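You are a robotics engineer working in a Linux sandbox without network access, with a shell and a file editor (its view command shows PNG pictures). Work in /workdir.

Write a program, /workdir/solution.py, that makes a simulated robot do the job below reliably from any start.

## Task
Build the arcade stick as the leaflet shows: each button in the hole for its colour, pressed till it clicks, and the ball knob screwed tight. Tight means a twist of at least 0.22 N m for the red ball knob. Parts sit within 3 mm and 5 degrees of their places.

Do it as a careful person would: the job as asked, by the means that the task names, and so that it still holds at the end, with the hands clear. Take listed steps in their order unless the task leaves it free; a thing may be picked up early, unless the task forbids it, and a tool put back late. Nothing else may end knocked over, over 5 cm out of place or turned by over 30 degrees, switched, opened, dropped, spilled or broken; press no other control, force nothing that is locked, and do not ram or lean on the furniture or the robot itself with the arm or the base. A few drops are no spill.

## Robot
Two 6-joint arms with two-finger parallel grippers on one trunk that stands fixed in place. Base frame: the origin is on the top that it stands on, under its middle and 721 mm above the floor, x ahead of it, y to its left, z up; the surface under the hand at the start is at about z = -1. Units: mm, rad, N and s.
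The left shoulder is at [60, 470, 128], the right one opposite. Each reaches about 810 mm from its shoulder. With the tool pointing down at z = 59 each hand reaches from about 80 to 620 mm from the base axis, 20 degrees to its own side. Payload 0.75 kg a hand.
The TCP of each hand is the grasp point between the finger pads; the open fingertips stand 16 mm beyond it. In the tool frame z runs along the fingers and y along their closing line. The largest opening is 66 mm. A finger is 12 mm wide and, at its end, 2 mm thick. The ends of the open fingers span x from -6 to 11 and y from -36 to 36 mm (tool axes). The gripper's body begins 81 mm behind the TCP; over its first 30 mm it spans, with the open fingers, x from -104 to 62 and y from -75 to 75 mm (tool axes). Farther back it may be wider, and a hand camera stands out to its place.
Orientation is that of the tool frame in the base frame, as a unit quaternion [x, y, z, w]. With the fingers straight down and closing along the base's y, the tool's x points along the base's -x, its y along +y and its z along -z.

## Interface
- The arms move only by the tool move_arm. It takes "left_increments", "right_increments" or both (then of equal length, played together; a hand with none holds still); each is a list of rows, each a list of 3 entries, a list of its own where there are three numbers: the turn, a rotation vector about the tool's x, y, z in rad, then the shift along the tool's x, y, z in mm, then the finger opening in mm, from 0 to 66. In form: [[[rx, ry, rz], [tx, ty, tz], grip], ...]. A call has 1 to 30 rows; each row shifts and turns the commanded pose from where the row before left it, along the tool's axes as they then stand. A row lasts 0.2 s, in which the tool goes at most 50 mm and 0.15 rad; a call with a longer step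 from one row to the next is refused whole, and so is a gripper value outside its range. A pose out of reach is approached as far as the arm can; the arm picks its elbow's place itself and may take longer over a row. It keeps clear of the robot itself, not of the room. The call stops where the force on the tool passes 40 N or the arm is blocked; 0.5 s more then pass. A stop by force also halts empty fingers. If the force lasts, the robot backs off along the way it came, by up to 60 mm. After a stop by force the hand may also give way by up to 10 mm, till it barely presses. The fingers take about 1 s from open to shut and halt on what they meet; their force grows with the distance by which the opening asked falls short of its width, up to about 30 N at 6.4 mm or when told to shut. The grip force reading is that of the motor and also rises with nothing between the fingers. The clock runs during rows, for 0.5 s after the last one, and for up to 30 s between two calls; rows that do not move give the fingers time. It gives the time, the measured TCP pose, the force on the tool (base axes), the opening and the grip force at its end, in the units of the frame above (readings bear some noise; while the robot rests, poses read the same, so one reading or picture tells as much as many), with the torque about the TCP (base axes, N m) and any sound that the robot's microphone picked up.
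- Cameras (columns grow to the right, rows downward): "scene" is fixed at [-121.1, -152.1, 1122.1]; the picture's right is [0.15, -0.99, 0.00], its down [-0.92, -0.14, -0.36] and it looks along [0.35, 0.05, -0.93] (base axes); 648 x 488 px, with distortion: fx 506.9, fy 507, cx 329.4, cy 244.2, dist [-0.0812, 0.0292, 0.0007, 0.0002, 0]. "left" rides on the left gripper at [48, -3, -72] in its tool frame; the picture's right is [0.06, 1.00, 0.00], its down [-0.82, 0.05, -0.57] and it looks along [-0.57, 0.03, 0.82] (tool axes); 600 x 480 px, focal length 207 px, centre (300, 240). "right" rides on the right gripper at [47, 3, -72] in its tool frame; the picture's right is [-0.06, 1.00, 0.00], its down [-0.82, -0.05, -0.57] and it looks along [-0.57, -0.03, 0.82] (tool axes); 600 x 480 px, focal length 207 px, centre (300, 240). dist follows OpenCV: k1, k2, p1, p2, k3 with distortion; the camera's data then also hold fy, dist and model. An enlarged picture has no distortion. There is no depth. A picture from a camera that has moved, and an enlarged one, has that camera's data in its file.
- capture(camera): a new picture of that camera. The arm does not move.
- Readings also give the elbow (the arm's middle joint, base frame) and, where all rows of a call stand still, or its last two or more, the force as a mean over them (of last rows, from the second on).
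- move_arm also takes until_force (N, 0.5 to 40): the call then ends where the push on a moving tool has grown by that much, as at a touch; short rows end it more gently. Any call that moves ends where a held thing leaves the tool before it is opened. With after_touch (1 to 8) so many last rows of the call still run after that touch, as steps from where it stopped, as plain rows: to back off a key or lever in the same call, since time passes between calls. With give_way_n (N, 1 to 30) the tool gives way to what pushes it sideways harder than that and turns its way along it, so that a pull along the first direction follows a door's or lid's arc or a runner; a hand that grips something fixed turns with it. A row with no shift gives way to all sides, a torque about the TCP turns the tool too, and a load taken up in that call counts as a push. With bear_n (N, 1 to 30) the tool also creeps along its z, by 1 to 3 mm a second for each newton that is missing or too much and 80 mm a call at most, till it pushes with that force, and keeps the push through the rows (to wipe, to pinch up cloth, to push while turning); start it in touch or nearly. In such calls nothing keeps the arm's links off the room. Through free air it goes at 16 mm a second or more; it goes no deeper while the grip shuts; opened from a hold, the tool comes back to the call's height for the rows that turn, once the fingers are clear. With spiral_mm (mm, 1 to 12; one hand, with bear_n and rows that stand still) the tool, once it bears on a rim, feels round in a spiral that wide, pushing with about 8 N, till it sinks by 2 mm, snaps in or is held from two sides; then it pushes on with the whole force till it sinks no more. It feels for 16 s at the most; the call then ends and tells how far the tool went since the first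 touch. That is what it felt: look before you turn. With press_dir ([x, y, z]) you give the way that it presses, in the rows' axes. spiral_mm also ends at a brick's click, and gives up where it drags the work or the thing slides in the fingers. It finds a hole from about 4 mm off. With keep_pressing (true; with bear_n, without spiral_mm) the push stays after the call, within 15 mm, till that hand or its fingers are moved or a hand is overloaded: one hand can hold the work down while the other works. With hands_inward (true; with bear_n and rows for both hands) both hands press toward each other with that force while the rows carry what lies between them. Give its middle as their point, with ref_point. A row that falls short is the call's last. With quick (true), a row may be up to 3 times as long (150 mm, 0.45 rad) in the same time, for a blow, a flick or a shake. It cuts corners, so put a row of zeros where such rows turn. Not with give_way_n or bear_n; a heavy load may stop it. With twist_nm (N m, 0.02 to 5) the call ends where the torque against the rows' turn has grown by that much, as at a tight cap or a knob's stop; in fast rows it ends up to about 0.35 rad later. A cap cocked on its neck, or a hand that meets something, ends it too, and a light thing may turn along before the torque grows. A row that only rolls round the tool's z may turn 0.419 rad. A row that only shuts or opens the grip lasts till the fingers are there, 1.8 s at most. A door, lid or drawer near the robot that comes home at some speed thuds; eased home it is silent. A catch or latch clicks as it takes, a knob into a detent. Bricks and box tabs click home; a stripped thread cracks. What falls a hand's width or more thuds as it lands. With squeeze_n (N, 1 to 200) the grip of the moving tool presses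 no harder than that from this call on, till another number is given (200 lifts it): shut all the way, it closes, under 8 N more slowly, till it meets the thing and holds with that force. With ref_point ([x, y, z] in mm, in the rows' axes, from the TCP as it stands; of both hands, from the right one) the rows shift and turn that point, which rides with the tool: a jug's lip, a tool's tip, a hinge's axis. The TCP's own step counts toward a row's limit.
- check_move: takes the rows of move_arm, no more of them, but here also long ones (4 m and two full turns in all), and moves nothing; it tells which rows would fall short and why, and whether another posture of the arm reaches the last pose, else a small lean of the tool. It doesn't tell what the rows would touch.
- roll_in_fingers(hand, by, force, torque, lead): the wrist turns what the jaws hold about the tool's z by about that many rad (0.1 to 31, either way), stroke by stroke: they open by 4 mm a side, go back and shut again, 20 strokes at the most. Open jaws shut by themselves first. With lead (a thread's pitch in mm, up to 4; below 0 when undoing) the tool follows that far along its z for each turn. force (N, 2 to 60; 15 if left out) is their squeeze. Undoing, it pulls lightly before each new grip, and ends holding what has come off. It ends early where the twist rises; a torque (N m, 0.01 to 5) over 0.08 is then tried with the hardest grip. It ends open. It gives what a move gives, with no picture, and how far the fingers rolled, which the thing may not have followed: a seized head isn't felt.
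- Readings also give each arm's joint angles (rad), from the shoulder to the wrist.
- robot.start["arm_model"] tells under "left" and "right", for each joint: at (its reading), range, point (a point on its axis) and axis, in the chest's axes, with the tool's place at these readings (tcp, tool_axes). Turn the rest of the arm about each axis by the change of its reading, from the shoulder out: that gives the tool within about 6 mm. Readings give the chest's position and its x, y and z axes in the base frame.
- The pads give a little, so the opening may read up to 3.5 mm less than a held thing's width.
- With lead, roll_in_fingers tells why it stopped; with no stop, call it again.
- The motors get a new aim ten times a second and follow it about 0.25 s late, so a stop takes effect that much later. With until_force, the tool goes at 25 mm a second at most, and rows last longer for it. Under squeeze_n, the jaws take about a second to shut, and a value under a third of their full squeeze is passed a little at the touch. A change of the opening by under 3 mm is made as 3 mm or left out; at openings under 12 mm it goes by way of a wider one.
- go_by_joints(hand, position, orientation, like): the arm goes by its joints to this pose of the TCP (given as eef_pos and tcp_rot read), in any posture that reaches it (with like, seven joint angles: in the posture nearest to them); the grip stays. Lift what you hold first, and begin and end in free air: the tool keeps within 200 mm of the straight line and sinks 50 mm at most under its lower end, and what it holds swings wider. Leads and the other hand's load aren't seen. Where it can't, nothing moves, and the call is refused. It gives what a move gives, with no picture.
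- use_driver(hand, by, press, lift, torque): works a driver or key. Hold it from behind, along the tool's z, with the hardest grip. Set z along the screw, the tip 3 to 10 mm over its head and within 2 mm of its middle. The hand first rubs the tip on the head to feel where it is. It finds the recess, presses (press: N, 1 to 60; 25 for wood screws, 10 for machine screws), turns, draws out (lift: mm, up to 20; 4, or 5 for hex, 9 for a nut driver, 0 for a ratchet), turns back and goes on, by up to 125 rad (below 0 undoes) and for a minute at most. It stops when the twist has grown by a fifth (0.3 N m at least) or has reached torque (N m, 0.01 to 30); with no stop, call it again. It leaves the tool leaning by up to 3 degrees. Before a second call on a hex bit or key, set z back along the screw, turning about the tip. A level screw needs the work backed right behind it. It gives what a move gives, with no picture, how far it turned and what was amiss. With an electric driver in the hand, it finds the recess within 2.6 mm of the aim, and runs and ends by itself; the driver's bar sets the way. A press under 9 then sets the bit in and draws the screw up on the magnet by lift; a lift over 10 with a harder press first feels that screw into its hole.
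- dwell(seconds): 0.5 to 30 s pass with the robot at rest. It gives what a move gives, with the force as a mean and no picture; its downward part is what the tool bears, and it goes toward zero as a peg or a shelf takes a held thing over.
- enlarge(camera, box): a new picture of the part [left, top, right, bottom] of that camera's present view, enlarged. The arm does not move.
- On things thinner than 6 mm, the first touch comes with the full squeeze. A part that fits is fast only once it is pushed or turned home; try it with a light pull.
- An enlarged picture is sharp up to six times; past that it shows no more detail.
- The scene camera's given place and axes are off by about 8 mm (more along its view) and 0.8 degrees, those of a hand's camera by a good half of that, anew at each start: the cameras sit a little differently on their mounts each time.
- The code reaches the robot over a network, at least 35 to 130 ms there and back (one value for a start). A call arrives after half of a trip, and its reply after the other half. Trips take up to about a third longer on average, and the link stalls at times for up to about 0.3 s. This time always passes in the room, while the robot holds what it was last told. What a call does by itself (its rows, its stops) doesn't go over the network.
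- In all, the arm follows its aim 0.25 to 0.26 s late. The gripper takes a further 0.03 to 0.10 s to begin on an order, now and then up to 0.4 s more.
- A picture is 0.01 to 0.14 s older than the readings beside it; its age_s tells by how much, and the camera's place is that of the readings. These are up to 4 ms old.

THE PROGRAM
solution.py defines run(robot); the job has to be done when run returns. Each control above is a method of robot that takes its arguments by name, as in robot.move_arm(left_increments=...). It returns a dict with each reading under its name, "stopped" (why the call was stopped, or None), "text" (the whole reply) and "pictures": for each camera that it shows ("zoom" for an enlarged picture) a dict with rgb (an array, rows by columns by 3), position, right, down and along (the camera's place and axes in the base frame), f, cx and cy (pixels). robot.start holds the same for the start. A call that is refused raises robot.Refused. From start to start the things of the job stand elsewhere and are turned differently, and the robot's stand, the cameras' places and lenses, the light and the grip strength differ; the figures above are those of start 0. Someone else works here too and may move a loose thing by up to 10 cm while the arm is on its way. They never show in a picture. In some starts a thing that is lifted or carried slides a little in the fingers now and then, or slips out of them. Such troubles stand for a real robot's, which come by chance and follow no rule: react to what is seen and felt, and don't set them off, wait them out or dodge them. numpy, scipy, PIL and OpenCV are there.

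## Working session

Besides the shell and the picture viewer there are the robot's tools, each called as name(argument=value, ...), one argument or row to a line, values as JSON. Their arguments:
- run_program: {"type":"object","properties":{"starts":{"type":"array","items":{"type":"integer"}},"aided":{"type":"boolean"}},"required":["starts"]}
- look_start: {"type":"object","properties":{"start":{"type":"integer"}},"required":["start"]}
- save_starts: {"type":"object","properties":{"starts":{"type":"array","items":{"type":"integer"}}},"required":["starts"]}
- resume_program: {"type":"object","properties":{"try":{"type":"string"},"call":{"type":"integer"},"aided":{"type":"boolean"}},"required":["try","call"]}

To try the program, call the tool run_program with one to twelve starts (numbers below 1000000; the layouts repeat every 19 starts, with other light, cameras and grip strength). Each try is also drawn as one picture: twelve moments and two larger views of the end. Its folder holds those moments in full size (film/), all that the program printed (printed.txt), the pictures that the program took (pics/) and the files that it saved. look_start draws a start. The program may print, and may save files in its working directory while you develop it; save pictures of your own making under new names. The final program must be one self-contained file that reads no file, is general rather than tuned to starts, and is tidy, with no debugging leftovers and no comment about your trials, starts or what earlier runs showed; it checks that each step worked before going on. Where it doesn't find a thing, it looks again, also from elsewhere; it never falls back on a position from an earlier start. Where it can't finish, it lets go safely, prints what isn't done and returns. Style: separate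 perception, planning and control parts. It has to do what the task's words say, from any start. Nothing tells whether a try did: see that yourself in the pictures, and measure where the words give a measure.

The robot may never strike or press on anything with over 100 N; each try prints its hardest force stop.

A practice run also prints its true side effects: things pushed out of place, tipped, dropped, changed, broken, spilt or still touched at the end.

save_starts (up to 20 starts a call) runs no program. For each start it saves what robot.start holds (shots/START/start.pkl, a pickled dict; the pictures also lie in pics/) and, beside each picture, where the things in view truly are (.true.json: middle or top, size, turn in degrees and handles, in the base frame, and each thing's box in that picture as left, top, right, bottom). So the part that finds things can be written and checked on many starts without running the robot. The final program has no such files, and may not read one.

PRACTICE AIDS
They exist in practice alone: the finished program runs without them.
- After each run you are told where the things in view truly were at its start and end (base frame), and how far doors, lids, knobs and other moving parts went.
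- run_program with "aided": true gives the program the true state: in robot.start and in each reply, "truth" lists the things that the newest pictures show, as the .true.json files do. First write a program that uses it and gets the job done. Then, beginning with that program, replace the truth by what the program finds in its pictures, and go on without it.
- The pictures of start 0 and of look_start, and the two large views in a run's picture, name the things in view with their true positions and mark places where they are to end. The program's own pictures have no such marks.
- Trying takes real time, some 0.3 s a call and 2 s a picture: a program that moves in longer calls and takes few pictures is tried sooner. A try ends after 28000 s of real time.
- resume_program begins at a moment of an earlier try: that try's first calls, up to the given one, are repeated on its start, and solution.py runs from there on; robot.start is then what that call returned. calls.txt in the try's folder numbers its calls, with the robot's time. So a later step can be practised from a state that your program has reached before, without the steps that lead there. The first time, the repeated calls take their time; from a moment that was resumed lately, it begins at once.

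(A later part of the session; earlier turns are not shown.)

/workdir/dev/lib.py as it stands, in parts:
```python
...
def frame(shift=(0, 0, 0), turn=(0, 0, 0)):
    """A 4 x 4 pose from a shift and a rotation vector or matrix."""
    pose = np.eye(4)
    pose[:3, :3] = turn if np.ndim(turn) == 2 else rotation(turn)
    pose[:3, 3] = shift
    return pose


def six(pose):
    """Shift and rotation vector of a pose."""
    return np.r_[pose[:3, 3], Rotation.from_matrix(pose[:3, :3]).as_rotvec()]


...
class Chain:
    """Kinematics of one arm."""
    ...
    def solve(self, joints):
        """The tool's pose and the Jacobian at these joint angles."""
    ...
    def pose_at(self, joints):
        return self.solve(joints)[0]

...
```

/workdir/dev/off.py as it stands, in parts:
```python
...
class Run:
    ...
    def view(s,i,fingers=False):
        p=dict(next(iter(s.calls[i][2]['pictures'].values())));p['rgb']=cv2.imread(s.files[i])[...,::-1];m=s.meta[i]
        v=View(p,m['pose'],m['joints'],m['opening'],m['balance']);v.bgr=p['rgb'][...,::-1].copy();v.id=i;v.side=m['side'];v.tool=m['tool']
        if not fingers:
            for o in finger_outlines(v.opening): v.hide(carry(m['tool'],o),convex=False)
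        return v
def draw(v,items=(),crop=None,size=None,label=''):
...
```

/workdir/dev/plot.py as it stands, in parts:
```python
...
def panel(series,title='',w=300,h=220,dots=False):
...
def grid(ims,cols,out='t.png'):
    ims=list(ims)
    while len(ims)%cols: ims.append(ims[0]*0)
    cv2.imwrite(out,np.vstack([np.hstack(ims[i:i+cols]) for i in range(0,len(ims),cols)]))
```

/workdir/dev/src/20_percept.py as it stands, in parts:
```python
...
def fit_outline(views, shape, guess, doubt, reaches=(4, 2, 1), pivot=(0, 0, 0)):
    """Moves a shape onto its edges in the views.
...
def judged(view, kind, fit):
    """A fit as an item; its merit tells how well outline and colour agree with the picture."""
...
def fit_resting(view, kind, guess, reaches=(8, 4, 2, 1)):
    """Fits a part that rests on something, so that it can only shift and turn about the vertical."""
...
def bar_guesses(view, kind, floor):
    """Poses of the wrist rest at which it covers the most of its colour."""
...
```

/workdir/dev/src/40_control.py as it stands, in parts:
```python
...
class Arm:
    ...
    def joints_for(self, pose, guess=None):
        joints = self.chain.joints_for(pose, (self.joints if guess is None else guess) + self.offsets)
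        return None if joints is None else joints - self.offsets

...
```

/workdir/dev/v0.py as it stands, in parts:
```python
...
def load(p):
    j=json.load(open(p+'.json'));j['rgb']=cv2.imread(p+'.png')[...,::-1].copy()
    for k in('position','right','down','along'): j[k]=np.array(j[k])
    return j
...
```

```bash
cd /workdir; d=$(ls -d runs/* | tail -1); echo $d; wc $d/out.txt; head -120 $d/out.txt | cut -c1-260
```

```text
runs/014_start18
  575 12336 64399 runs/014_start18/out.txt
[  10   11.8] fingers 430 428 [3.6, 2.9, -0.3, -3.3, -14.6, 5.1]
[  21   24.7] cal [0.0, 4.2, -9.6, -20.9, 27.2, -22.1] [212.11, -25.24, 41.49, -0.0, -0.0, -1.66] 0.9534 [1.7, 0.8, 0.8, 1.7, 1.1, 0.8] [0, 0, 0, 0, 0, 0]
[  29   35.8] fingers 431 430 [-0.7, -4.3, 4.3, 11.0, -14.9, 1.0]
[  44   55.2] cal [-0.0, -0.4, -0.6, 7.2, 35.9, -25.2] [204.79, -24.83, 40.38, -0.0, -0.0, -1.65] 0.9532 [2.1, 0.7, 0.6, 0.5, 1.4, 0.8, 0.7, 0.9] [0, 0, 0, 0, 0, 0, 0, 0]
[  44   55.2] scene [208.1, -23.85, 40.93, -0.0, -0.0, -1.64] 0.9532909453320879 [-6.7, 9.0]
[  44   55.2] === STEP 0 small white button ck 44
[  45   59.8]   move l [292.0, 207.0, 234.0] err [0.8, -0.5, -2.2] F [5.0, -6.0, 2.0]  
[  46   59.8] parts 46 [('small black', 111.0, 168.0, 2.0, 1.0), ('dust washer', 189.0, 209.0, 9.0, 0.97), ('ball knob', 164.0, 311.0, 2.0, 0.93), ('shaft sleeve', 177.0, 260.0, 3.0, 0.8), ('small white', 100.0, 212.0, 3.0, 0.78)]
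[  47   63.9]   move l [291.0, 337.0, 233.0] err [-0.2, -0.5, -3.2] F [5.0, -2.0, 1.0]  
[  48   63.9] parts 48 [('small black', 78.0, 300.0, 2.0, 1.0), ('ball knob', 165.0, 310.0, 2.0, 1.0), ('small white', 85.0, 253.0, -5.0, 0.89), ('shaft sleeve', 174.0, 256.0, -5.0, 0.86), ('small black', 196.0, 210.0, -5.0, 0.64)]
[  48   63.9] take left [84.9, 253.3, -4.5] heading -83.5 lean 0.0
[  49   69.9]   move l [85.0, 249.0, 66.0] err [-0.5, -1.1, 0.3] F [0.0, -0.0, 4.0]  
[  50   69.9] loose 50 0.95 d [5.2, 4.3, 6.8] over board -0.5
[  51   71.5]   move l [91.0, 253.0, 42.0] err [0.1, -1.0, 0.9] F [0.0, 0.0, 3.0]  
[  52   71.5] loose 52 0.94 d [0.4, 0.2, 0.1] over board -0.4
[  53   72.7]   move l [91.0, 254.0, 41.0] err [0.1, -0.0, 0.2] F [0.0, -0.0, 3.0]  
[  54   73.9]   open 0.0 24.7 32.6  
[  55   75.1]   move l [91.0, 253.0, 72.0] err [0.1, -1.2, -0.3] F [-1.0, -1.0, -4.0]  
[  56   75.1] held 56 0.83 waist [3.8, -0.1, 14.7] tilt [0.8, -0.3] open 24.7
[  57   79.1]   move l [291.0, -44.0, 115.0] err [0.4, -0.9, 13.3] F [4.0, -6.0, 2.0] foot [10.6, -23.6, 35.2] 
[  58   79.1] held 58 0.93 waist [3.7, 0.0, 14.4] tilt [0.1, -0.1] open 24.7
[  59   79.1] case 59 (303, 286, [0.2, 0.0, -0.3, 0.1, -0.2, 0.6])
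[  60   80.6]   move l [281.0, -21.0, 90.0] err [-0.1, 0.1, -4.8] F [5.0, -12.0, -1.0] foot [-0.2, 0.4, 10.3] 
[  61   81.6]   move l [280.0, -21.0, 83.0] err [-0.3, 0.5, -0.3] F [5.0, -11.0, 2.0] foot [-0.3, 0.6, 3.7] 
[  62   82.6]   move l [280.0, -21.0, 81.0] err [-0.4, 0.2, -1.6] F [2.0, -5.0, -1.0] foot [-0.3, 0.3, 1.9] 
[  63   84.2]   move l [281.0, -21.0, 70.0] err [0.2, -0.2, -1.6] F [1.0, -1.0, 3.0] foot [0.3, -0.2, -9.6] 
[  64   85.5]   move l [281.0, -21.0, 62.0] err [0.4, -0.0, 1.2] F [-0.0, -3.0, 10.0] foot [0.5, -0.0, -17.8] 
[  65   86.9]   push 10 F [-2.2, 5.3, 7.9] foot [0.3, -0.2, -17.8] 
[  66   88.3]   push 17 F [-1.2, 3.0, 14.0] foot [0.2, -0.1, -18.0] 
[  67   89.8]   push 24 F [1.2, -2.2, 16.3] foot [-0.0, 0.3, -18.1] 
[  68   91.2]   push 30 F [0.4, -2.3, 22.0] foot [-0.0, 0.3, -19.1] {'heard': 'snap'}
[  69   92.6]   push 33 F [1.1, -1.8, 26.4] foot [-0.1, 0.6, -21.6] 
[  70   93.6]   relax F [-3.9, 7.4, -8.8] foot [-0.0, 0.7, -21.3] 
[  71   94.8]   open 33.3 33.7 0.1 foot [-0.0, 0.6, -21.2] 
[  72   96.0]   move l [281.0, -20.0, 87.0] err [-0.2, 0.1, -3.7] F [0.0, 0.0, -3.0] tip [-0.3, 0.9, 29.9] 
[  72   96.0] === STEP 1 small black button ck 72
[  72   96.0] take left [110.7, 167.6, 1.8] heading -60.5 lean 0.0
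[  73   99.0]   move l [112.0, 164.0, 73.0] err [-0.9, -0.6, 1.0] F [1.0, -0.0, 2.0]  
[  74   99.0] loose 74 0.83 d [1.6, 1.0, -1.1] over board -1.8
[  75  100.9]   move l [114.0, 166.0, 40.0] err [0.3, 0.7, 0.5] F [0.0, -1.0, 3.0]  
[  76  100.9] loose 76 0.87 d [-0.0, 0.0, 0.6] over board -1.3
[  77  102.5]   open 0.0 24.7 32.9  
[  78  103.8]   move l [114.0, 165.0, 71.0] err [-0.0, -0.7, 0.1] F [0.0, -2.0, -5.0]  
[  79  103.8] held 79 0.91 waist [3.7, 0.0, 14.3] tilt [2.0, 0.2] open 24.7
[  80  107.5]   move l [264.0, -65.0, 97.0] err [3.1, -0.8, -4.1] F [1.0, -6.0, 1.0] foot [-11.2, -4.8, 17.9] 
[  81  107.5] held 81 0.78 waist [3.8, 0.0, 13.7] tilt [1.7, 0.1] open 24.7
[  82  107.5] case 82 (242, 226, [0.4, 0.3, 2.5, 1.1, -3.7, -1.9])
[  83  109.0]   move l [276.0, -60.0, 93.0] err [0.4, 0.7, -3.3] F [2.0, -5.0, -2.0] foot [0.3, 1.1, 11.7] 
[  84  110.0]   move l [276.0, -60.0, 83.0] err [1.0, 0.6, -2.5] F [7.0, -16.0, 2.0] foot [1.0, 0.8, 1.6] 
[  85  111.0]   move l [275.0, -60.0, 81.0] err [-0.1, -0.1, -3.4] F [4.0, -12.0, -0.0] foot [-0.1, 0.0, 0.1] 
[  86  111.8]   move l [276.0, -61.0, 93.0] err [0.2, -0.9, 8.4] F [-2.0, 4.0, -4.0] foot [0.4, -1.2, 11.9] 
[  87  112.6]   move l [275.0, -60.0, 82.0] err [-0.1, 0.0, -2.6] F [6.0, -16.0, 1.0] foot [-0.0, 0.1, 0.9] 
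[  88  113.4]   move l [277.0, -60.0, 91.0] err [1.3, 0.2, 5.8] F [-1.0, 4.0, -3.0] foot [1.3, -0.0, 9.2] 
[  89  114.2]   move l [276.0, -60.0, 80.0] err [0.4, 0.5, -4.6] F [3.0, -7.0, 2.0] foot [0.3, 0.6, -1.1] 
[  90  115.7]   move l [275.0, -60.0, 69.0] err [-0.6, 0.3, -4.3] F [2.0, -6.0, -2.0] foot [-0.7, 0.6, -12.3] 
[  91  116.8]   move l [275.0, -60.0, 61.0] err [-0.4, 0.7, -1.3] F [3.0, -9.0, -1.0] foot [-0.5, 1.0, -20.3] 
[  92  118.2]   push 10 F [3.5, -8.5, 6.0] foot [0.3, 0.4, -21.1] 
[  93  119.6]   push 17 F [-1.8, 2.2, 11.0] foot [0.4, 0.3, -21.5] 
[  94  121.0]   push 24 F [-4.5, 11.9, 9.5] foot [0.0, 0.5, -22.4] {'heard': 'snap'}
[  95  122.4]   push 30 F [-1.4, 4.2, 18.7] foot [-0.0, 0.5, -22.9] 
[  96  123.8]   push 33 F [-0.1, -0.8, 23.3] foot [-0.2, 0.4, -24.7] 
[  97  124.8]   relax F [-1.7, 2.0, -6.5] foot [-0.3, 0.5, -24.3] 
[  98  126.1]   open 33.3 33.5 0.1 foot [-0.1, 0.5, -22.6] 
[  99  127.3]   move l [275.0, -60.0, 91.0] err [-0.3, 0.2, 0.7] F [-5.0, 13.0, -2.0] tip [-0.2, 0.7, 32.0] 
[  99  127.3] === STEP 2 small black button ck 99
[  99  127.3] take left [78.4, 300.3, 2.0] heading -163.8 lean 0.2
[ 100  131.9]   move l [78.0, 301.0, 73.0] err [0.5, 0.7, 0.1] F [-1.0, 0.0, 4.0]  
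[ 101  131.9] loose 101 0.98 d [0.7, 1.2, -0.3] over board -3.5
[ 102  133.7]   move l [80.0, 302.0, 42.0] err [1.2, 0.4, 0.2] F [-1.0, 1.0, 4.0]  
[ 103  133.7] loose 103 0.99 d [0.0, 0.1, 0.3] over board -3.2
[ 104  134.7]   move l [79.0, 302.0, 42.0] err [0.2, 0.7, -0.3] F [-2.0, 5.0, -1.0]  
[ 105  136.3]   open 0.0 24.7 33.2  
[ 106  137.5]   move l [79.0, 301.0, 74.0] err [1.0, -0.1, 0.6] F [0.0, -2.0, -6.0]  
[ 107  137.5] held 107 0.97 waist [4.2, 0.1, 14.3] tilt [-11.4, -0.1] open 24.7
[ 108  142.2]   move l [274.0, -106.0, 98.0] err [1.5, -1.9, -6.6] F [0.0, -1.0, 2.0] foot [0.3, -10.4, 15.4] 
[ 109  142.2] held 109 0.95 waist [4.3, 0.1, 14.3] tilt [-11.1, -0.6] open 24.7
[ 110  142.2] case 110 (223, 213, [-0.8, -0.3, -2.5, -0.1, 2.5, 1.6])
[ 111  143.2]   move l [275.0, -95.0, 91.0] err [1.2, -0.3, -3.4] F [5.0, -14.0, 2.0] foot [1.1, -0.2, 11.6] 
[ 112  144.6]   move l [274.0, -94.0, 80.0] err [-0.4, 0.7, -4.3] F [4.0, -10.0, -1.0] foot [-0.6, 0.8, -0.2] 
[ 113  145.3]   move l [274.0, -95.0, 87.0] err [0.3, -0.6, 4.1] F [-1.0, 4.0, -3.0] foot [0.3, -0.7, 7.6] 
[ 114  146.2]   move l [274.0, -95.0, 83.0] err [0.3, -0.4, -0.7] F [6.0, -13.0, 1.0] foot [0.3, -0.5, 2.8] 
[ 115  147.2]   move l [274.0, -94.0, 86.0] err [-0.6, 1.1, 2.2] F [-1.0, 4.0, -4.0] foot [-0.7, 1.4, 5.7] 
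[ 116  148.2]   move l [274.0, -94.0, 80.0] err [-0.4, 0.8, -3.8] F [3.0, -10.0, -0.0] foot [-0.6, 0.9, -0.2] 
[ 117  149.1]   move l [274.0, -95.0, 86.0] err [0.2, 0.1, 3.1] F [-3.0, 10.0, -2.0] foot [0.1, 0.0, 6.6] 
[ 118  150.7]   move l [274.0, -95.0, 72.0] err [-0.3, 0.3, -0.3] F [1.0, -2.0, 2.0] foot [-0.4, 0.4, -8.3] 
[ 119  151.9]   move l [274.0, -95.0, 61.0] err [-0.0, 0.1, 0.5] F [2.0, -4.0, 7.0] foot [-0.1, 0.1, -18.6] 
[ 120  153.3]   push 10 F [-0.8, 2.8, 5.1] foot [0.2, -0.7, -18.4] 
[ 121  154.7]   push 17 F [-0.2, 1.5, 14.9] foot [0.3, -0.6, -19.1] 
[ 122  156.1]   push 24 F [1.9, -4.8, 17.4] foot [0.3, -0.2, -20.2] {'heard': 'snap'}
[ 123  157.5]   push 30 F [-3.5, 8.6, 20.6] foot [0.2, 0.1, -21.5] 
[ 124  159.0]   push 33 F [2.2, -5.7, 28.9] foot [0.3, 0.3, -21.5] {'stopped': 'stopped in row 4 (left hand): the force on the tool passed its limit at 40 N (the readings are from after the stop); the commanded pose is now the measured one', 'stops so far': '1
[ 125  159.9]   relax F [4.4, -9.9, 6.8] foot [0.3, 0.1, -21.5] {'stops so far': '1, the hardest at 40 N'}
[ 126  161.1]   open 33.3 33.3 0.1 foot [-1.7, -1.0, -21.5] {'stops so far': '1, the hardest at 40 N'}
[ 127  162.3]   move l [272.0, -94.0, 85.0] err [-0.0, 1.8, -5.7] F [-1.0, 4.0, -3.0] tip [-1.9, 0.1, 27.5] {'stops so far': '1, the hardest at 40 N'}
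[ 127  162.3] === STEP 3 small white button ck 127
[ 127  162.3] take left [100.2, 212.3, 2.8] heading -101.1 lean 0.0
[ 128  166.5]   move l [99.0, 210.0, 73.0] err [-0.4, 1.0, 0.2] F [1.0, -1.0, 4.0]  {'stops so far': '1, the hardest at 40 N'}
[ 129  166.5] loose 129 0.97 d [0.8, 1.4, -0.4] over board -0.2
[ 130  168.3]   move l [101.0, 210.0, 42.0] err [0.4, -0.4, 0.5] F [0.0, -1.0, 4.0]  {'stops so far': '1, the hardest at 40 N'}
[ 131  168.3] loose 131 0.96 d [0.3, -0.1, 0.0] over board -0.2
[ 132  169.9]   open 0.0 24.5 32.7  {'stops so far': '1, the hardest at 40 N'}
[ 133  171.2]   move l [100.0, 210.0, 73.0] err [-0.2, -0.2, 0.8] F [1.0, 0.0, -6.0]  {'stops so far': '1, the hardest at 40 N'}
[ 134  171.2] held 134 0.93 waist [3.6, 0.1, 15.0] tilt [0.1, -0.1] open 24.5
[ 135  173.4]   move l [147.0, 50.0, 95.0] err [1.0, 1.1, -0.6] F [-2.0, 7.0, -0.0]  {'stops so far': '1, the hardest at 40 N'}
[ 136  173.4] held 136 0.84 waist [3.7, 0.1, 14.9] tilt [0.1, -0.1] open 24.5
[ 137  174.9]   move l [145.0, 48.0, 79.0] err [-0.3, -0.5, 1.4] F [0.0, 1.0, 10.0]  {'stops so far': '1, the hardest at 40 N'}
[ 138  175.8]   relax F [0.9, 2.4, 3.4]  {'stops so far': '1, the hardest at 40 N'}
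[ 139  177.0]   open 33.3 33.5 0.0  {'stops so far': '1, the hardest at 40 N'}
[ 140  178.2]   move l [145.0, 48.0, 110.0] err [-0.2, 0.0, -1.6] F [0.0, -0.0, -4.0]  {'stops so far': '1, the hardest at 40 N'}
[ 140  178.2] take right [144.5, 51.9, 40.7] heading 50.8 lean 0.0
[ 141  181.7]   move l [248.0, 378.0, 209.0] err [-1.9, -1.7, -1.3] F [5.0, -2.0, 2.0]  {'stops so far': '1, the hardest at 40 N'}
[ 142  185.1]   move r [148.0, 56.0, 109.0] err [1.3, 1.6, -1.5] F [-1.0, -12.0, -1.0]  {'stops so far': '1, the hardest at 40 N'}
[ 143  185.1] loose 143 0.99 d [0.3, -0.2, 0.6] over board 38.8
[ 144  186.7]   move r [148.0, 57.0, 79.0] err [1.1, 2.6, -1.7] F [0.0, 3.0, 3.0]  {'stops so far': '1, the hardest at 40 N'}
[ 145  186.7] loose 145 0.87 d [0.1, -0.1, -0.4] over board 38.3
[ 146  187.6]   move r [148.0, 57.0, 78.0] err [1.2, 2.6, -1.4] F [2.0, 10.0, 1.0]  {'stops so far': '1, the hardest at 40 N'}
[ 147  188.7]   move r [148.0, 57.0, 78.0] err [1.1, 2.6, -1.4] F [2.0, 8.0, 0.0]  {'stops so far': '1, the hardest at 40 N'}
[ 148  189.7]   move r [148.0, 56.0, 75.0] err [1.1, 2.0, -4.0] F [2.0, 12.0, 1.0]  {'stops so far': '1, the hardest at 40 N'}
[ 149  190.7]   move r [147.0, 56.0, 75.0] err [-0.6, 1.7, -4.5] F [1.0, 6.0, -2.0]  {'stops so far': '1, the hardest at 40 N'}
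[ 150  191.8]   move r [148.0, 56.0, 75.0] err [0.5, 1.9, -4.7] F [2.0, 12.0, -0.0]  {'stops so far': '1, the hardest at 40 N'}
```

View /workdir/runs/014_start18/film.png

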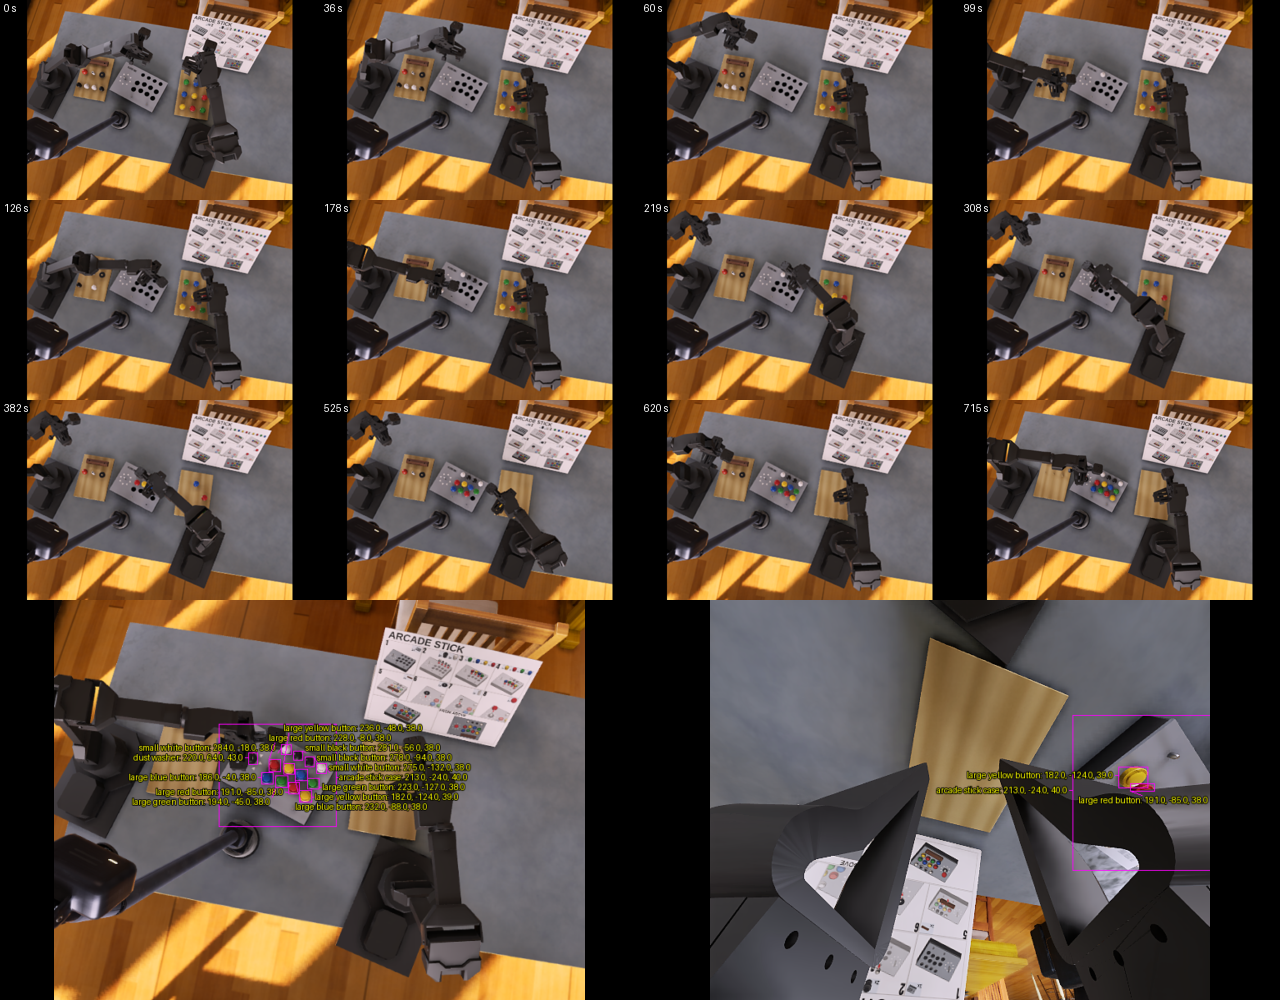

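```bash
cd /workdir; d=runs/014_start18; sed -e "s/{'stops so far[^}]*}//; s/'stops so far': '[^']*',\? \?//" $d/out.txt | grep -v "  move\|  open\|relax" | awk '!/push/ || /heard/' | tail -n +48 | cut -c1-200 | grep -v "held\|take" | head -120
```

```text
[ 186  230.3] parts 186 [('large blue', 359.0, -318.0, 4.0, 1.0), ('large yellow', 202.0, -296.0, 5.0, 0.99), ('large blue', 274.0, -279.0, 4.0, 0.95), ('large green', 345.0, -261.0, 5.0, 0.88)]
[ 188  234.2] parts 188 [('large yellow', 288.0, -334.0, 5.0, 1.0), ('large yellow', 202.0, -295.0, 5.0, 1.0), ('large green', 345.0, -260.0, 4.0, 1.0), ('large blue', 273.0, -275.0, -2.0, 0.99), ('la
[ 190  239.7] loose 190 0.99 d [1.3, -0.3, 0.2] over board -0.2
[ 192  241.6] loose 192 0.97 d [0.4, 0.1, -0.2] over board -0.4
[ 199  249.1] case 199 (184, 163, [0.3, -0.4, -0.6, -0.6, 0.2, 1.9])
[ 210  260.3] case 210 (192, 175, [0.3, -0.1, -0.4, -1.0, 0.2, 0.6])
[ 223  276.0]   push 30 F [-1.3, -5.6, 17.8] foot [0.4, 0.2, -19.1] {'heard': 'snap', }
[ 227  280.7] === STEP 5 large yellow button ck 227
[ 229  283.9] loose 229 1.0 d [1.1, -0.6, -0.8] over board 0.9
[ 231  285.7] loose 231 0.53 d [-0.1, 0.5, -3.7] over board -2.8
[ 231  285.7] SETBACK the large yellow button is not where it was
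[ 231  285.7] === STEP 5 large yellow button ck 231
[ 233  287.8] loose 233 1.0 d [0.6, -0.7, -0.9] over board 0.7
[ 235  289.6] loose 235 0.89 d [0.1, 0.1, 0.2] over board 0.9
[ 245  299.0] case 245 (226, 209, [-0.1, -0.2, 0.4, -0.6, 0.3, 0.3])
[ 259  316.4]   push 33 F [1.9, 4.2, 26.4] foot [0.5, 0.1, -20.4] {'heard': 'snap', }
[ 262  319.8] === STEP 6 large blue button ck 262
[ 264  322.5] loose 264 0.85 d [1.3, -3.8, 6.3] over board 0.3
[ 266  324.1] loose 266 0.95 d [0.4, 0.4, -0.5] over board -0.2
[ 277  333.9] case 277 (225, 209, [-0.1, -0.1, -0.0, -1.0, -0.2, -0.8])
[ 288  343.6] case 288 (231, 209, [-0.1, 0.4, -0.1, -0.9, 0.4, 0.2])
[ 301  359.2]   push 30 F [-0.7, -0.5, 20.3] foot [0.2, 0.0, -19.3] {'heard': 'snap', }
[ 305  364.1] === STEP 7 large green button ck 305
[ 307  366.7] loose 307 0.85 d [0.5, -1.1, -0.4] over board 0.2
[ 309  368.5] loose 309 0.89 d [0.5, -0.1, -0.4] over board -0.2
[ 320  378.8] case 320 (228, 202, [-0.3, -0.1, 0.3, -0.2, 0.3, -0.0])
[ 330  389.9]   push 10 F [0.3, -1.1, 12.9] foot [0.2, -0.1, -19.3] {'heard': 'snap', }
[ 337  398.9] === STEP 8 large blue button ck 337
[ 339  401.7] loose 339 0.91 d [0.5, 0.5, -0.1] over board 0.1
[ 341  403.3] loose 341 0.97 d [0.2, 0.4, 0.0] over board 0.1
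[ 349  411.7] case 349 (174, 162, [0.5, 0.1, -0.4, 0.2, -0.2, -1.5])
[ 362  428.1]   push 30 F [-0.4, 0.2, 21.2] foot [0.2, 0.1, -19.7] {'heard': 'snap', }
[ 366  432.7] === STEP 9 large green button ck 366
[ 368  436.5] loose 368 0.88 d [1.7, 0.8, -0.4] over board 0.1
[ 370  438.1] loose 370 0.91 d [-0.0, -0.8, 0.4] over board 0.5
[ 381  448.5] case 381 (152, 143, [0.0, -0.0, 0.0, -0.6, -0.5, -0.4])
[ 392  462.5]   push 33 F [-0.0, 1.9, 27.2] foot [0.6, 0.5, -20.5] {'heard': 'snap', }
[ 395  466.0] === STEP 10 large red button ck 395
[ 397  469.5] loose 397 0.99 d [0.6, -0.1, -1.4] over board 0.5
[ 399  471.1] loose 399 0.99 d [0.4, -0.4, 0.3] over board 0.8
[ 410  481.5] case 410 (158, 154, [-0.7, 0.2, 0.3, -0.3, 0.3, 0.2])
[ 421  493.5]   push 17 F [-0.1, -1.1, 11.2] foot [0.3, -0.1, -19.6] {'heard': 'snap', }
[ 427  501.0] === STEP 11 large yellow button ck 427
[ 429  503.3] parts 429 [('large yellow', 202.0, -296.0, 5.0, 0.99)]
[ 431  507.2] parts 431 [('large yellow', 202.0, -295.0, 5.0, 1.0), ('small black', 280.0, -162.0, -4.0, 0.61)]
[ 433  512.2] loose 433 1.0 d [0.7, -0.7, -0.8] over board 0.4
[ 435  514.0] loose 435 0.53 d [0.7, 0.5, -3.5] over board -3.1
[ 435  514.0] SETBACK the large yellow button is not where it was
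[ 435  514.0] === STEP 11 large yellow button ck 435
[ 437  516.5] parts 437 [('large yellow', 203.0, -296.0, 4.0, 0.96)]
[ 439  520.4] parts 439 [('large yellow', 202.0, -295.0, 5.0, 1.0)]
[ 441  525.4] loose 441 1.0 d [1.1, -0.7, -0.6] over board 0.7
[ 443  527.2] loose 443 0.57 d [0.0, 0.7, -3.9] over board -3.1
[ 450  533.7] case 450 (106, 102, [0.1, -0.3, -0.2, 0.1, -0.3, 2.4])
[ 463  549.8] === STEP 12 wrist rest ck 463
[ 466  555.1] parts 466 [('dust washer', 189.0, 208.0, 5.0, 0.98), ('ball knob', 162.0, 312.0, -4.0, 0.93), ('shaft sleeve', 178.0, 260.0, 3.0, 0.77)]
[ 468  559.0] parts 468 [('ball knob', 165.0, 310.0, 2.0, 1.0), ('dust washer', 189.0, 205.0, 4.0, 0.93), ('shaft sleeve', 175.0, 256.0, -4.0, 0.85)]
[ 470  564.4] parts 470 []
[ 472  568.5] parts 472 []
[ 474  573.1] parts 474 [('ball knob', 164.0, 311.0, -3.0, 1.0), ('shaft sleeve', 177.0, 260.0, 3.0, 1.0), ('dust washer', 190.0, 208.0, 4.0, 0.98)]
[ 474  573.1] SETBACK no wrist rest was found
[ 474  573.1] === STEP 12 wrist rest ck 474
[ 476  577.3] parts 476 [('dust washer', 188.0, 208.0, 5.0, 0.98), ('ball knob', 165.0, 311.0, 3.0, 0.86), ('shaft sleeve', 177.0, 260.0, 3.0, 0.71)]
[ 478  581.6] parts 478 [('ball knob', 165.0, 310.0, 2.0, 1.0), ('shaft sleeve', 175.0, 257.0, -4.0, 0.84), ('small black', 196.0, 210.0, -4.0, 0.62)]
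[ 480  587.1] parts 480 []
[ 482  591.4] parts 482 []
[ 484  596.1] parts 484 [('dust washer', 190.0, 208.0, 4.0, 1.0), ('shaft sleeve', 177.0, 261.0, 3.0, 1.0), ('ball knob', 165.0, 311.0, 2.0, 1.0)]
[ 484  596.1] SETBACK no wrist rest was found
[ 484  596.1] === STEP 12 wrist rest ck 484
[ 486  600.4] parts 486 [('dust washer', 190.0, 209.0, 9.0, 0.98), ('ball knob', 164.0, 311.0, 3.0, 0.93), ('shaft sleeve', 177.0, 260.0, 3.0, 0.73)]
[ 488  604.5] parts 488 [('ball knob', 165.0, 310.0, 3.0, 1.0), ('dust washer', 189.0, 205.0, 4.0, 0.91), ('shaft sleeve', 175.0, 256.0, -4.0, 0.87)]
[ 490  610.2] parts 490 []
[ 492  614.7] parts 492 []
[ 494  619.6] parts 494 [('ball knob', 165.0, 311.0, 2.0, 1.0), ('shaft sleeve', 177.0, 261.0, 3.0, 1.0), ('dust washer', 190.0, 208.0, 4.0, 0.98)]
[ 494  619.6] SETBACK no wrist rest was found
[ 494  619.6] === STEP 12 wrist rest ck 494
[ 496  623.8] parts 496 [('dust washer', 188.0, 209.0, 4.0, 0.95), ('ball knob', 161.0, 312.0, -4.0, 0.93), ('shaft sleeve', 177.0, 260.0, 3.0, 0.72)]
[ 498  627.8] parts 498 [('dust washer', 189.0, 205.0, 4.0, 1.0), ('ball knob', 165.0, 310.0, 2.0, 1.0), ('shaft sleeve', 175.0, 256.0, -4.0, 0.84)]
[ 500  633.5] parts 500 []
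[ 502  638.1] parts 502 []
[ 504  642.9] parts 504 [('shaft sleeve', 177.0, 261.0, 3.0, 1.0), ('ball knob', 165.0, 311.0, 2.0, 1.0), ('dust washer', 190.0, 208.0, 4.0, 0.98)]
[ 504  642.9] SETBACK no wrist rest was found
[ 504  642.9] === STEP 13 dust washer ck 504
[ 506  648.0] loose 506 0.94 d [-0.3, 1.4, 3.9] over board 4.1
[ 508  649.6] loose 508 0.94 d [0.1, 0.3, 0.7] over board 4.8
[ 514  655.9] case 514 (113, 113, [0.5, -0.2, -0.6, -0.6, -0.4, 6.3])
[ 527  670.4] === STEP 14 shaft sleeve ck 527
[ 529  673.9] loose 529 0.96 d [0.3, -0.7, -3.7] over board -3.5
[ 531  675.7] loose 531 0.94 d [0.1, 0.6, 1.8] over board -1.7
[ 538  682.3] case 538 (161, 149, [-0.1, 0.6, -0.5, -0.0, -0.2, 0.9])
[ 551  696.6] === STEP 15 ball knob ck 551
[ 553  699.7] loose 553 1.0 d [0.2, 1.4, -0.5] over board -1.2
[ 555  701.5] loose 555 1.0 d [0.2, 0.3, 0.6] over board -0.6
[ 562  708.7] case 562 (148, 134, [0.0, 0.0, 0.0, -0.0, 0.4, -1.3])
```

```bash
cd /workdir/dev; cat > lg <<'EOF'
#!/bin/bash
# lg RUN from to [grep]
d=$(ls -d /workdir/runs/$1* | tail -1)
sed -e "s/{'stops so far[^}]*}//; s/'stops so far': '[^']*',\? \?//; s/\.0\([],]\)/\1/g; s/, /,/g" $d/out.txt | awk -v a=${2:-0} -v b=${3:-99999} '{s=$0; sub(/^\[ */,"",s); n=s+0; if ((n>=a && n<=b) || $0 !~ /^\[/) {sub(/^\[ *[0-9]+ +[0-9.]+\] */,"",$0); print n, $0}}' | grep -E "${4:-.}" | cut -c1-${W:-220}
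EOF
chmod +x lg; ./lg 014 450 463; ./lg 014 505 570 | grep -v "move l.*\] *$" | cut -c1-120
cat > q1.py <<'EOF'
from off import *
r=Run('014*')
ims=[draw(r.view(i)) for i in (466,468,474,435)]
cv2.imwrite('t.png',np.vstack([np.hstack(ims[:2]),np.hstack(ims[2:])]))
EOF
python3 q1.py
```

```text
450 case 450 (106,102,[0.1,-0.3,-0.2,0.1,-0.3,2.4])
451 move r [181,-120,89] err [-0,1.8,-1.7] F [3,7,-1] foot [-0,1.9,13.3] 
452 move r [181,-120,79] err [0.3,1.5,-0] F [0,2,4] foot [0.2,1.7,4] 
453 move r [181,-122,78] err [-0.1,-0.2,-0.5] F [2,6,-1] foot [-0.2,-0.3,3] 
454 move r [181,-121,68] err [-0,0.7,0.6] F [1,2,3] foot [-0.1,0.8,-7.4] 
455 move r [181,-121,58] err [0,0.4,1.6] F [1,0,10] foot [-0,0.5,-17.5] 
456 push 10 F [-0.1,-1.2,10.9] foot [-0,0.5,-17.5] 
457 push 17 F [0.1,0.8,18.6] foot [-0,0.5,-17.5] 
458 push 24 F [-1.2,-2.6,17.1] foot [-0,0.5,-17.6] 
459 push 30 F [0.3,0.6,17.4] foot [0,0.5,-17.6] 
460 push 33 F [0.3,2.9,28.4] foot [0,0.5,-17.7] 
461 relax F [-0.5,-0.8,5] foot [0,0.5,-17.4] 
462 open 39.0 39.1 0.1 foot [-0.2,0.1,-17.3] 
463 move r [181,-120,92] err [0.2,1.7,2.1] F [1,-1,-5] tip [0.3,2.1,34.5] 
463 === STEP 12 wrist rest ck 463
506 loose 506 0.94 d [-0.3,1.4,3.9] over board 4.1
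508 loose 508 0.94 d [0.1,0.3,0.7] over board 4.8
509 open 0.0 34.7 33.0  
511 held 511 0.98 waist [3.3,0,10.9] tilt [-0.8,-0.3] open 34.7
513 held 513 1.0 waist [3.3,0,10.9] tilt [-0.9,-0.3] open 34.7
514 case 514 (113,113,[0.5,-0.2,-0.6,-0.6,-0.4,6.3])
525 relax F [0,0.8,-0.4] foot [0.4,0,5.7] 
526 open 43.2 43.5 0.1 foot [0.4,0,5.7] 
527 === STEP 14 shaft sleeve ck 527
527 take left [177,260.5,3.2] heading -80.8 lean 0.0
529 loose 529 0.96 d [0.3,-0.7,-3.7] over board -3.5
531 loose 531 0.94 d [0.1,0.6,1.8] over board -1.7
533 open 0.0 12.9 32.7  
535 held 535 0.82 waist [6.5,0.2,4.6] tilt [4.7,0.2] open 12.9
537 held 537 0.56 waist [6.9,0.2,6.6] tilt [7.3,0.5] open 12.9
538 case 538 (161,149,[-0.1,0.6,-0.5,-0,-0.2,0.9])
549 relax F [1.5,-1.4,-0.1] foot [-0.4,1.3,6.6] 
550 open 21.3 21.4 0.0 foot [-0.4,1.3,6.6] 
551 === STEP 15 ball knob ck 551
551 take left [164.7,310,1.8] heading -56.8 lean 0.0
553 loose 553 1.0 d [0.2,1.4,-0.5] over board -1.2
555 loose 555 1.0 d [0.2,0.3,0.6] over board -0.6
557 open 0.0 30.6 32.7  
559 held 559 1.0 waist [0.4,0,5.5] tilt [-0,-0.2] open 30.6
561 held 561 0.81 waist [0.3,0.1,5.6] tilt [-0,-0.2] open 30.4
562 case 562 (148,134,[0,0,0,-0,0.4,-1.3])
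```

View /workdir/dev/t.png

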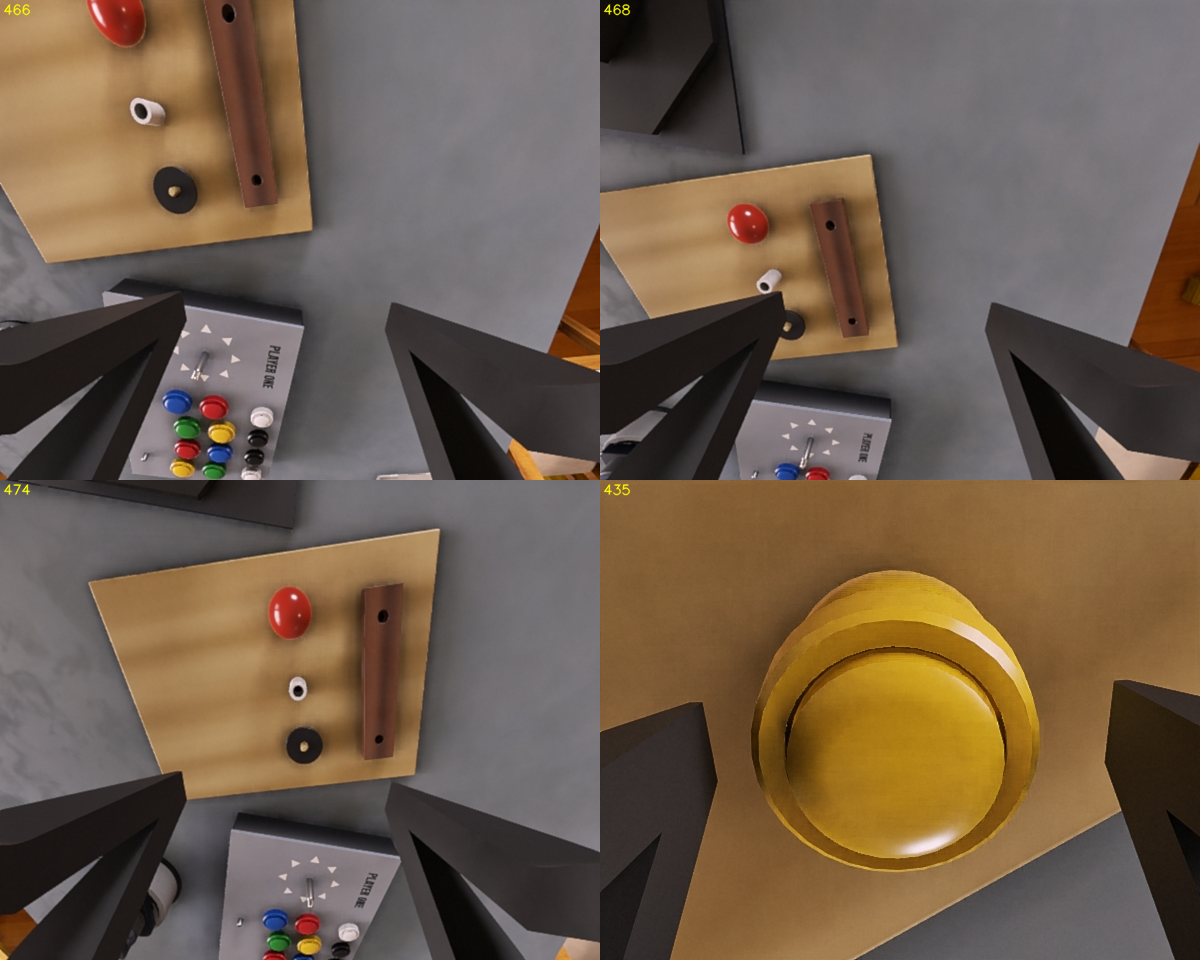

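```bash
cd /workdir/dev; cat >> off.py <<'EOF'
class _U(pickle.Unpickler):
    def persistent_load(s,p): return None if p=='robot' else getattr(lib,p)
def job_at(r,n):
    cs=sorted(int(os.path.basename(f)[2:-4]) for f in glob.glob(r.dir+'/ck*.pkl'))
    return _U(open(r.dir+f'/ck{max(c for c in cs if c<=n)}.pkl','rb')).load()
def tile(ims,n=2,k=1):
    ims=[cv2.resize(i,None,fx=k,fy=k,interpolation=cv2.INTER_AREA) for i in ims];ims+=[ims[0]*0]*(-len(ims)%n)
    cv2.imwrite('/workdir/dev/t.png',np.vstack([np.hstack(ims[i:i+n]) for i in range(0,len(ims),n)]))
EOF
cat > q1.py <<'EOF'
from off import *
r=Run('014*');j=job_at(r,474);K={k.name:k for k in j.kinds}
v=r.view(474);k=K['wrist rest']
print(v.light[150:250:20,382], v.light[150:250:40,330])
gs=bar_guesses(v,k,j.scene.board);print([six(g) for g in gs])
its=[fit_resting(v,k,g) for g in gs];print([(i.merit,six(i.pose)) for i in its])
ims=[draw(v,[(k.shape,i.pose) for i in its[:1]],([250,273,10],90),600)]
n=[n for n in r.notes if n[1]==435][0];v=r.view(435);k=K['large yellow button']
print(v.light[85:130:5,295])
for g in (n[5],n[2][0][1]):
  f=fit_outline([v],k.shape,g,(15,15,1.5,0,0,0),(4,2,1,.6));print(f.shown,f.matched,six(f.pose),judged(v,k,f).merit)
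ims.append(draw(v,[(k.shape,n[5]),(k.shape,n[2][0][1])],(n[5][:3,3]+(0,0,25),28),600))
tile(ims)
EOF
python3 q1.py
```

```text
[[0.46 0.14 0.08]
 [0.37 0.1  0.05]
 [0.36 0.1  0.06]
 [0.36 0.11 0.07]
 [0.31 0.08 0.05]] [[1.69 0.82 0.31]
 [1.52 0.7  0.23]
 [2.1  1.13 0.5 ]]
[array([230.  , 276.  ,   3.63,   0.  ,   0.  ,   1.78]), array([262.  , 274.  ,   3.63,   0.  ,   0.  ,   1.68]), array([248.  , 274.  ,   3.63,   0.  ,   0.  ,   1.36])]
[(np.float64(0.12804878048780488), array([227.71, 275.5 ,   3.65,  -0.  ,   0.  ,   1.81])), (np.float64(0.23170731707317074), array([258.95, 274.39,   3.12,   0.  ,  -0.  ,   1.56])), (np.float64(0.12804878048780488), array([248.57, 273.91,   3.31,  -0.  ,   0.  ,   1.38]))]
[[0.69 0.34 0.07]
 [1.83 1.05 0.24]
 [1.81 0.98 0.07]
 [2.07 1.14 0.04]
 [2.25 1.29 0.02]
 [2.38 1.4  0.05]
 [2.36 1.4  0.05]
 [2.52 1.52 0.06]
 [2.55 1.57 0.06]]
76 70 [ 203.37 -295.68    4.32   -0.      0.      0.  ] 0.9210526315789473
76 45 [ 203.61 -294.77   -0.18    0.     -0.     -0.  ] 0.5921052631578947
```

View /workdir/dev/t.png

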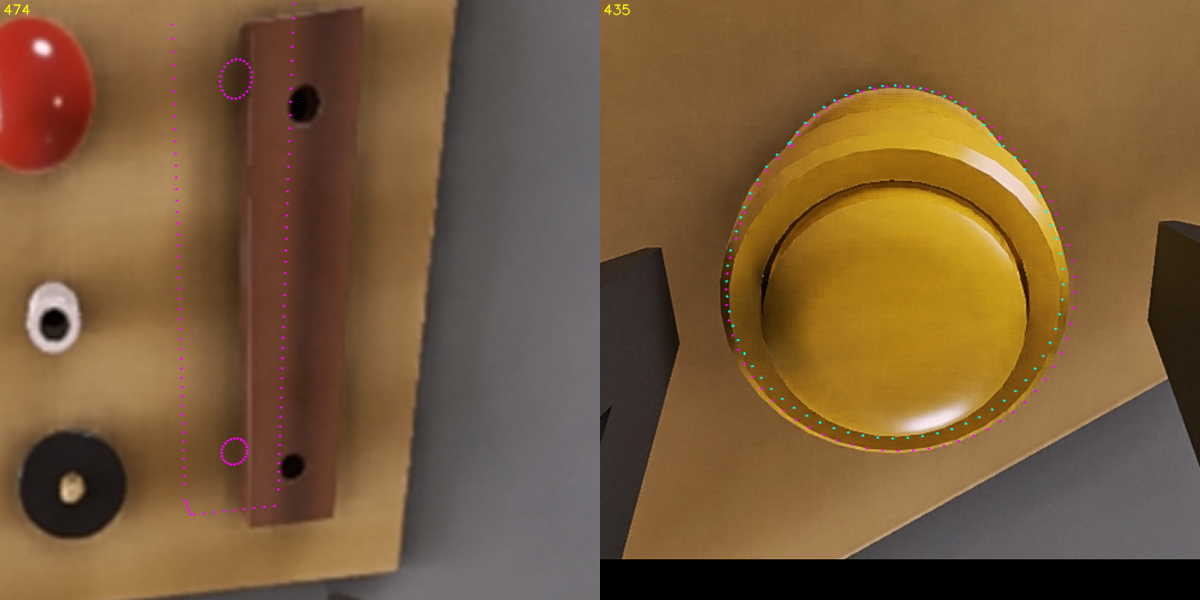

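```bash
cd /workdir/dev; cat plot.py; cat > sv.py <<'EOF'
from off import *
def series(r,side):
    st=r.calls[0][2];ch=Chain(st['arm_model'][side],np.round(st['chest position']));cmd=None;out=[]
    for i,(n,kw,rep) in enumerate(r.calls):
        if side+'_joint angles' not in rep: continue
        q=np.array(rep[side+'_joint angles'])[Chain.JOINTS];T,J=ch.solve(q);q=q+np.linalg.pinv(J[:3])@(rep[side+'_eef_pos']-T[:3,3])
        path=[]
        if n=='go_by_joints' and kw['hand']==side: cmd=frame(kw['position'],Rotation.from_quat(kw['orientation']).as_matrix());path=[cmd]
        elif n=='move_arm' and side+'_increments' in kw:
            for a,b,g in kw[side+'_increments']: cmd=cmd@frame(b,a);path.append(cmd)
            if rep['stopped']: cmd=ch.pose_at(q)
        else: continue
        qc=ch.joints_for(cmd,q)
        if qc is None: continue
        W=np.r_[rep.get(side+'_mean force',rep[side+'_force']),np.array(rep[side+'_torque'])*1000]
        out.append(dict(i=i,q=q,qc=qc,tau=-J.T@W/1000,W=W,J=J,path=[ch.joints_for(p,q) for p in path],cmd=cmd,T=ch.pose_at(q),t=rep['time_s']))
    return ch,out
if __name__=='__main__':
    r=Run('014*');print([k for k in r.calls[66][2]]);print(r.calls[66][2]['text'][:1500])
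    P=[]
    S=[series(r,s)[1] for s in('left','right')]
    for j in range(6):
        P.append(plot.panel([([1e3*(o['qc']-o['q'])[j] for o in s],[o['tau'][j] for o in s]) for s in S],f'j{j} tau vs lead'))
    plot.grid(P,3)
EOF
```

```text
import numpy as np,cv2
COL=[(200,0,0),(0,0,200),(0,150,0),(0,150,200),(150,0,150),(0,0,0)]
def panel(series,title='',w=300,h=220,dots=False):
    im=np.full((h,w,3),255,'u1');X=np.concatenate([s[0] for s in series]);Y=np.concatenate([s[1] for s in series])
    x0,x1,y0,y1=X.min(),X.max()+1e-9,Y.min(),Y.max()+1e-9
    f=lambda x,y:np.c_[35+(np.array(x)-x0)/(x1-x0)*(w-42),h-16-(np.array(y)-y0)/(y1-y0)*(h-32)].astype(int)
    if y0<0<y1: cv2.polylines(im,[f([x0,x1],[0,0])],False,(200,200,200))
    for (x,y),c in zip(series,COL*9):
        p=f(x,y)
        if not dots: cv2.polylines(im,[p],False,c,1,cv2.LINE_AA)
        for q in p: cv2.circle(im,tuple(map(int,q)),2,c,-1)
    for t,p in((title,(80,12)),(f'{y1:.4g}',(0,20)),(f'{y0:.4g}',(0,h-16)),(f'{x0:.4g}',(30,h-3)),(f'{x1:.4g}',(w-40,h-3))): cv2.putText(im,t,p,0,.38,(0,0,0),1,cv2.LINE_AA)
    cv2.rectangle(im,(0,0),(w-1,h-1),(128,128,128));return im
def grid(ims,cols,out='t.png'):
    ims=list(ims)
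    while len(ims)%cols: ims.append(ims[0]*0)
    cv2.imwrite(out,np.vstack([np.hstack(ims[i:i+cols]) for i in range(0,len(ims),cols)]))
```

```bash
cd /workdir/dev; sed -i "s/f'j{j} tau vs lead')/f'j{j} tau vs lead',400,300,True)/" sv.py; python3 sv.py
```

```text
['stopped', 'text', 'time_s', 'left_eef_pos', 'left_tcp_rot', 'left_force', 'left_mean force', 'left_torque', 'left_opening', 'left_grasp_force', 'left_joint angles', 'left_elbow', 'right_eef_pos', 'right_tcp_rot', 'right_force', 'right_mean force', 'right_torque', 'right_opening', 'right_grasp_force', 'right_joint angles', 'right_elbow', "left joints allow a turn about the tool's z of", 'chest position', 'chest axes', 'truth', 'pictures']
time_s: 88.3
left_eef_pos: [281.9, -28.4, 61.1]
left_tcp_rot: [0.539, 0.842, -0.008, 0.016]
left_force: [-2.0, 4.3, 13.6]
left_mean force: [-1.15, 3.02, 13.96]
left_torque: [-0.1, -0.04, -0.01]
left_opening: 24.7
left_grasp_force: 32.5
left_joint angles: [1.154, 0.724, 0.0, 1.021, -0.003, 1.361, 0.014]
left_elbow: [159.0, 247.0, 312.9]
right_eef_pos: [249.7, -374.3, 208.5]
right_tcp_rot: [-0.285, 0.958, 0.011, 0.007]
right_force: [4.3, 2.8, 2.2]
right_mean force: [4.39, 2.69, 1.97]
right_torque: [0.08, -0.11, -0.01]
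right_opening: 63.8
right_grasp_force: 0.1
right_joint angles: [0.449, -0.497, 0.0, 2.108, 0.019, 1.515, -0.131]
right_elbow: [-22.0, -509.0, 420.0]
left joints allow a turn about the tool's z of: [2.967, -2.967]
chest position: [0.2, -0.1, 127.9]
chest axes: [[1.0, 0.0, 0.0001], [0.0, 1.0, 0.0], [-0.0001, 0.0, 1.0]]
```

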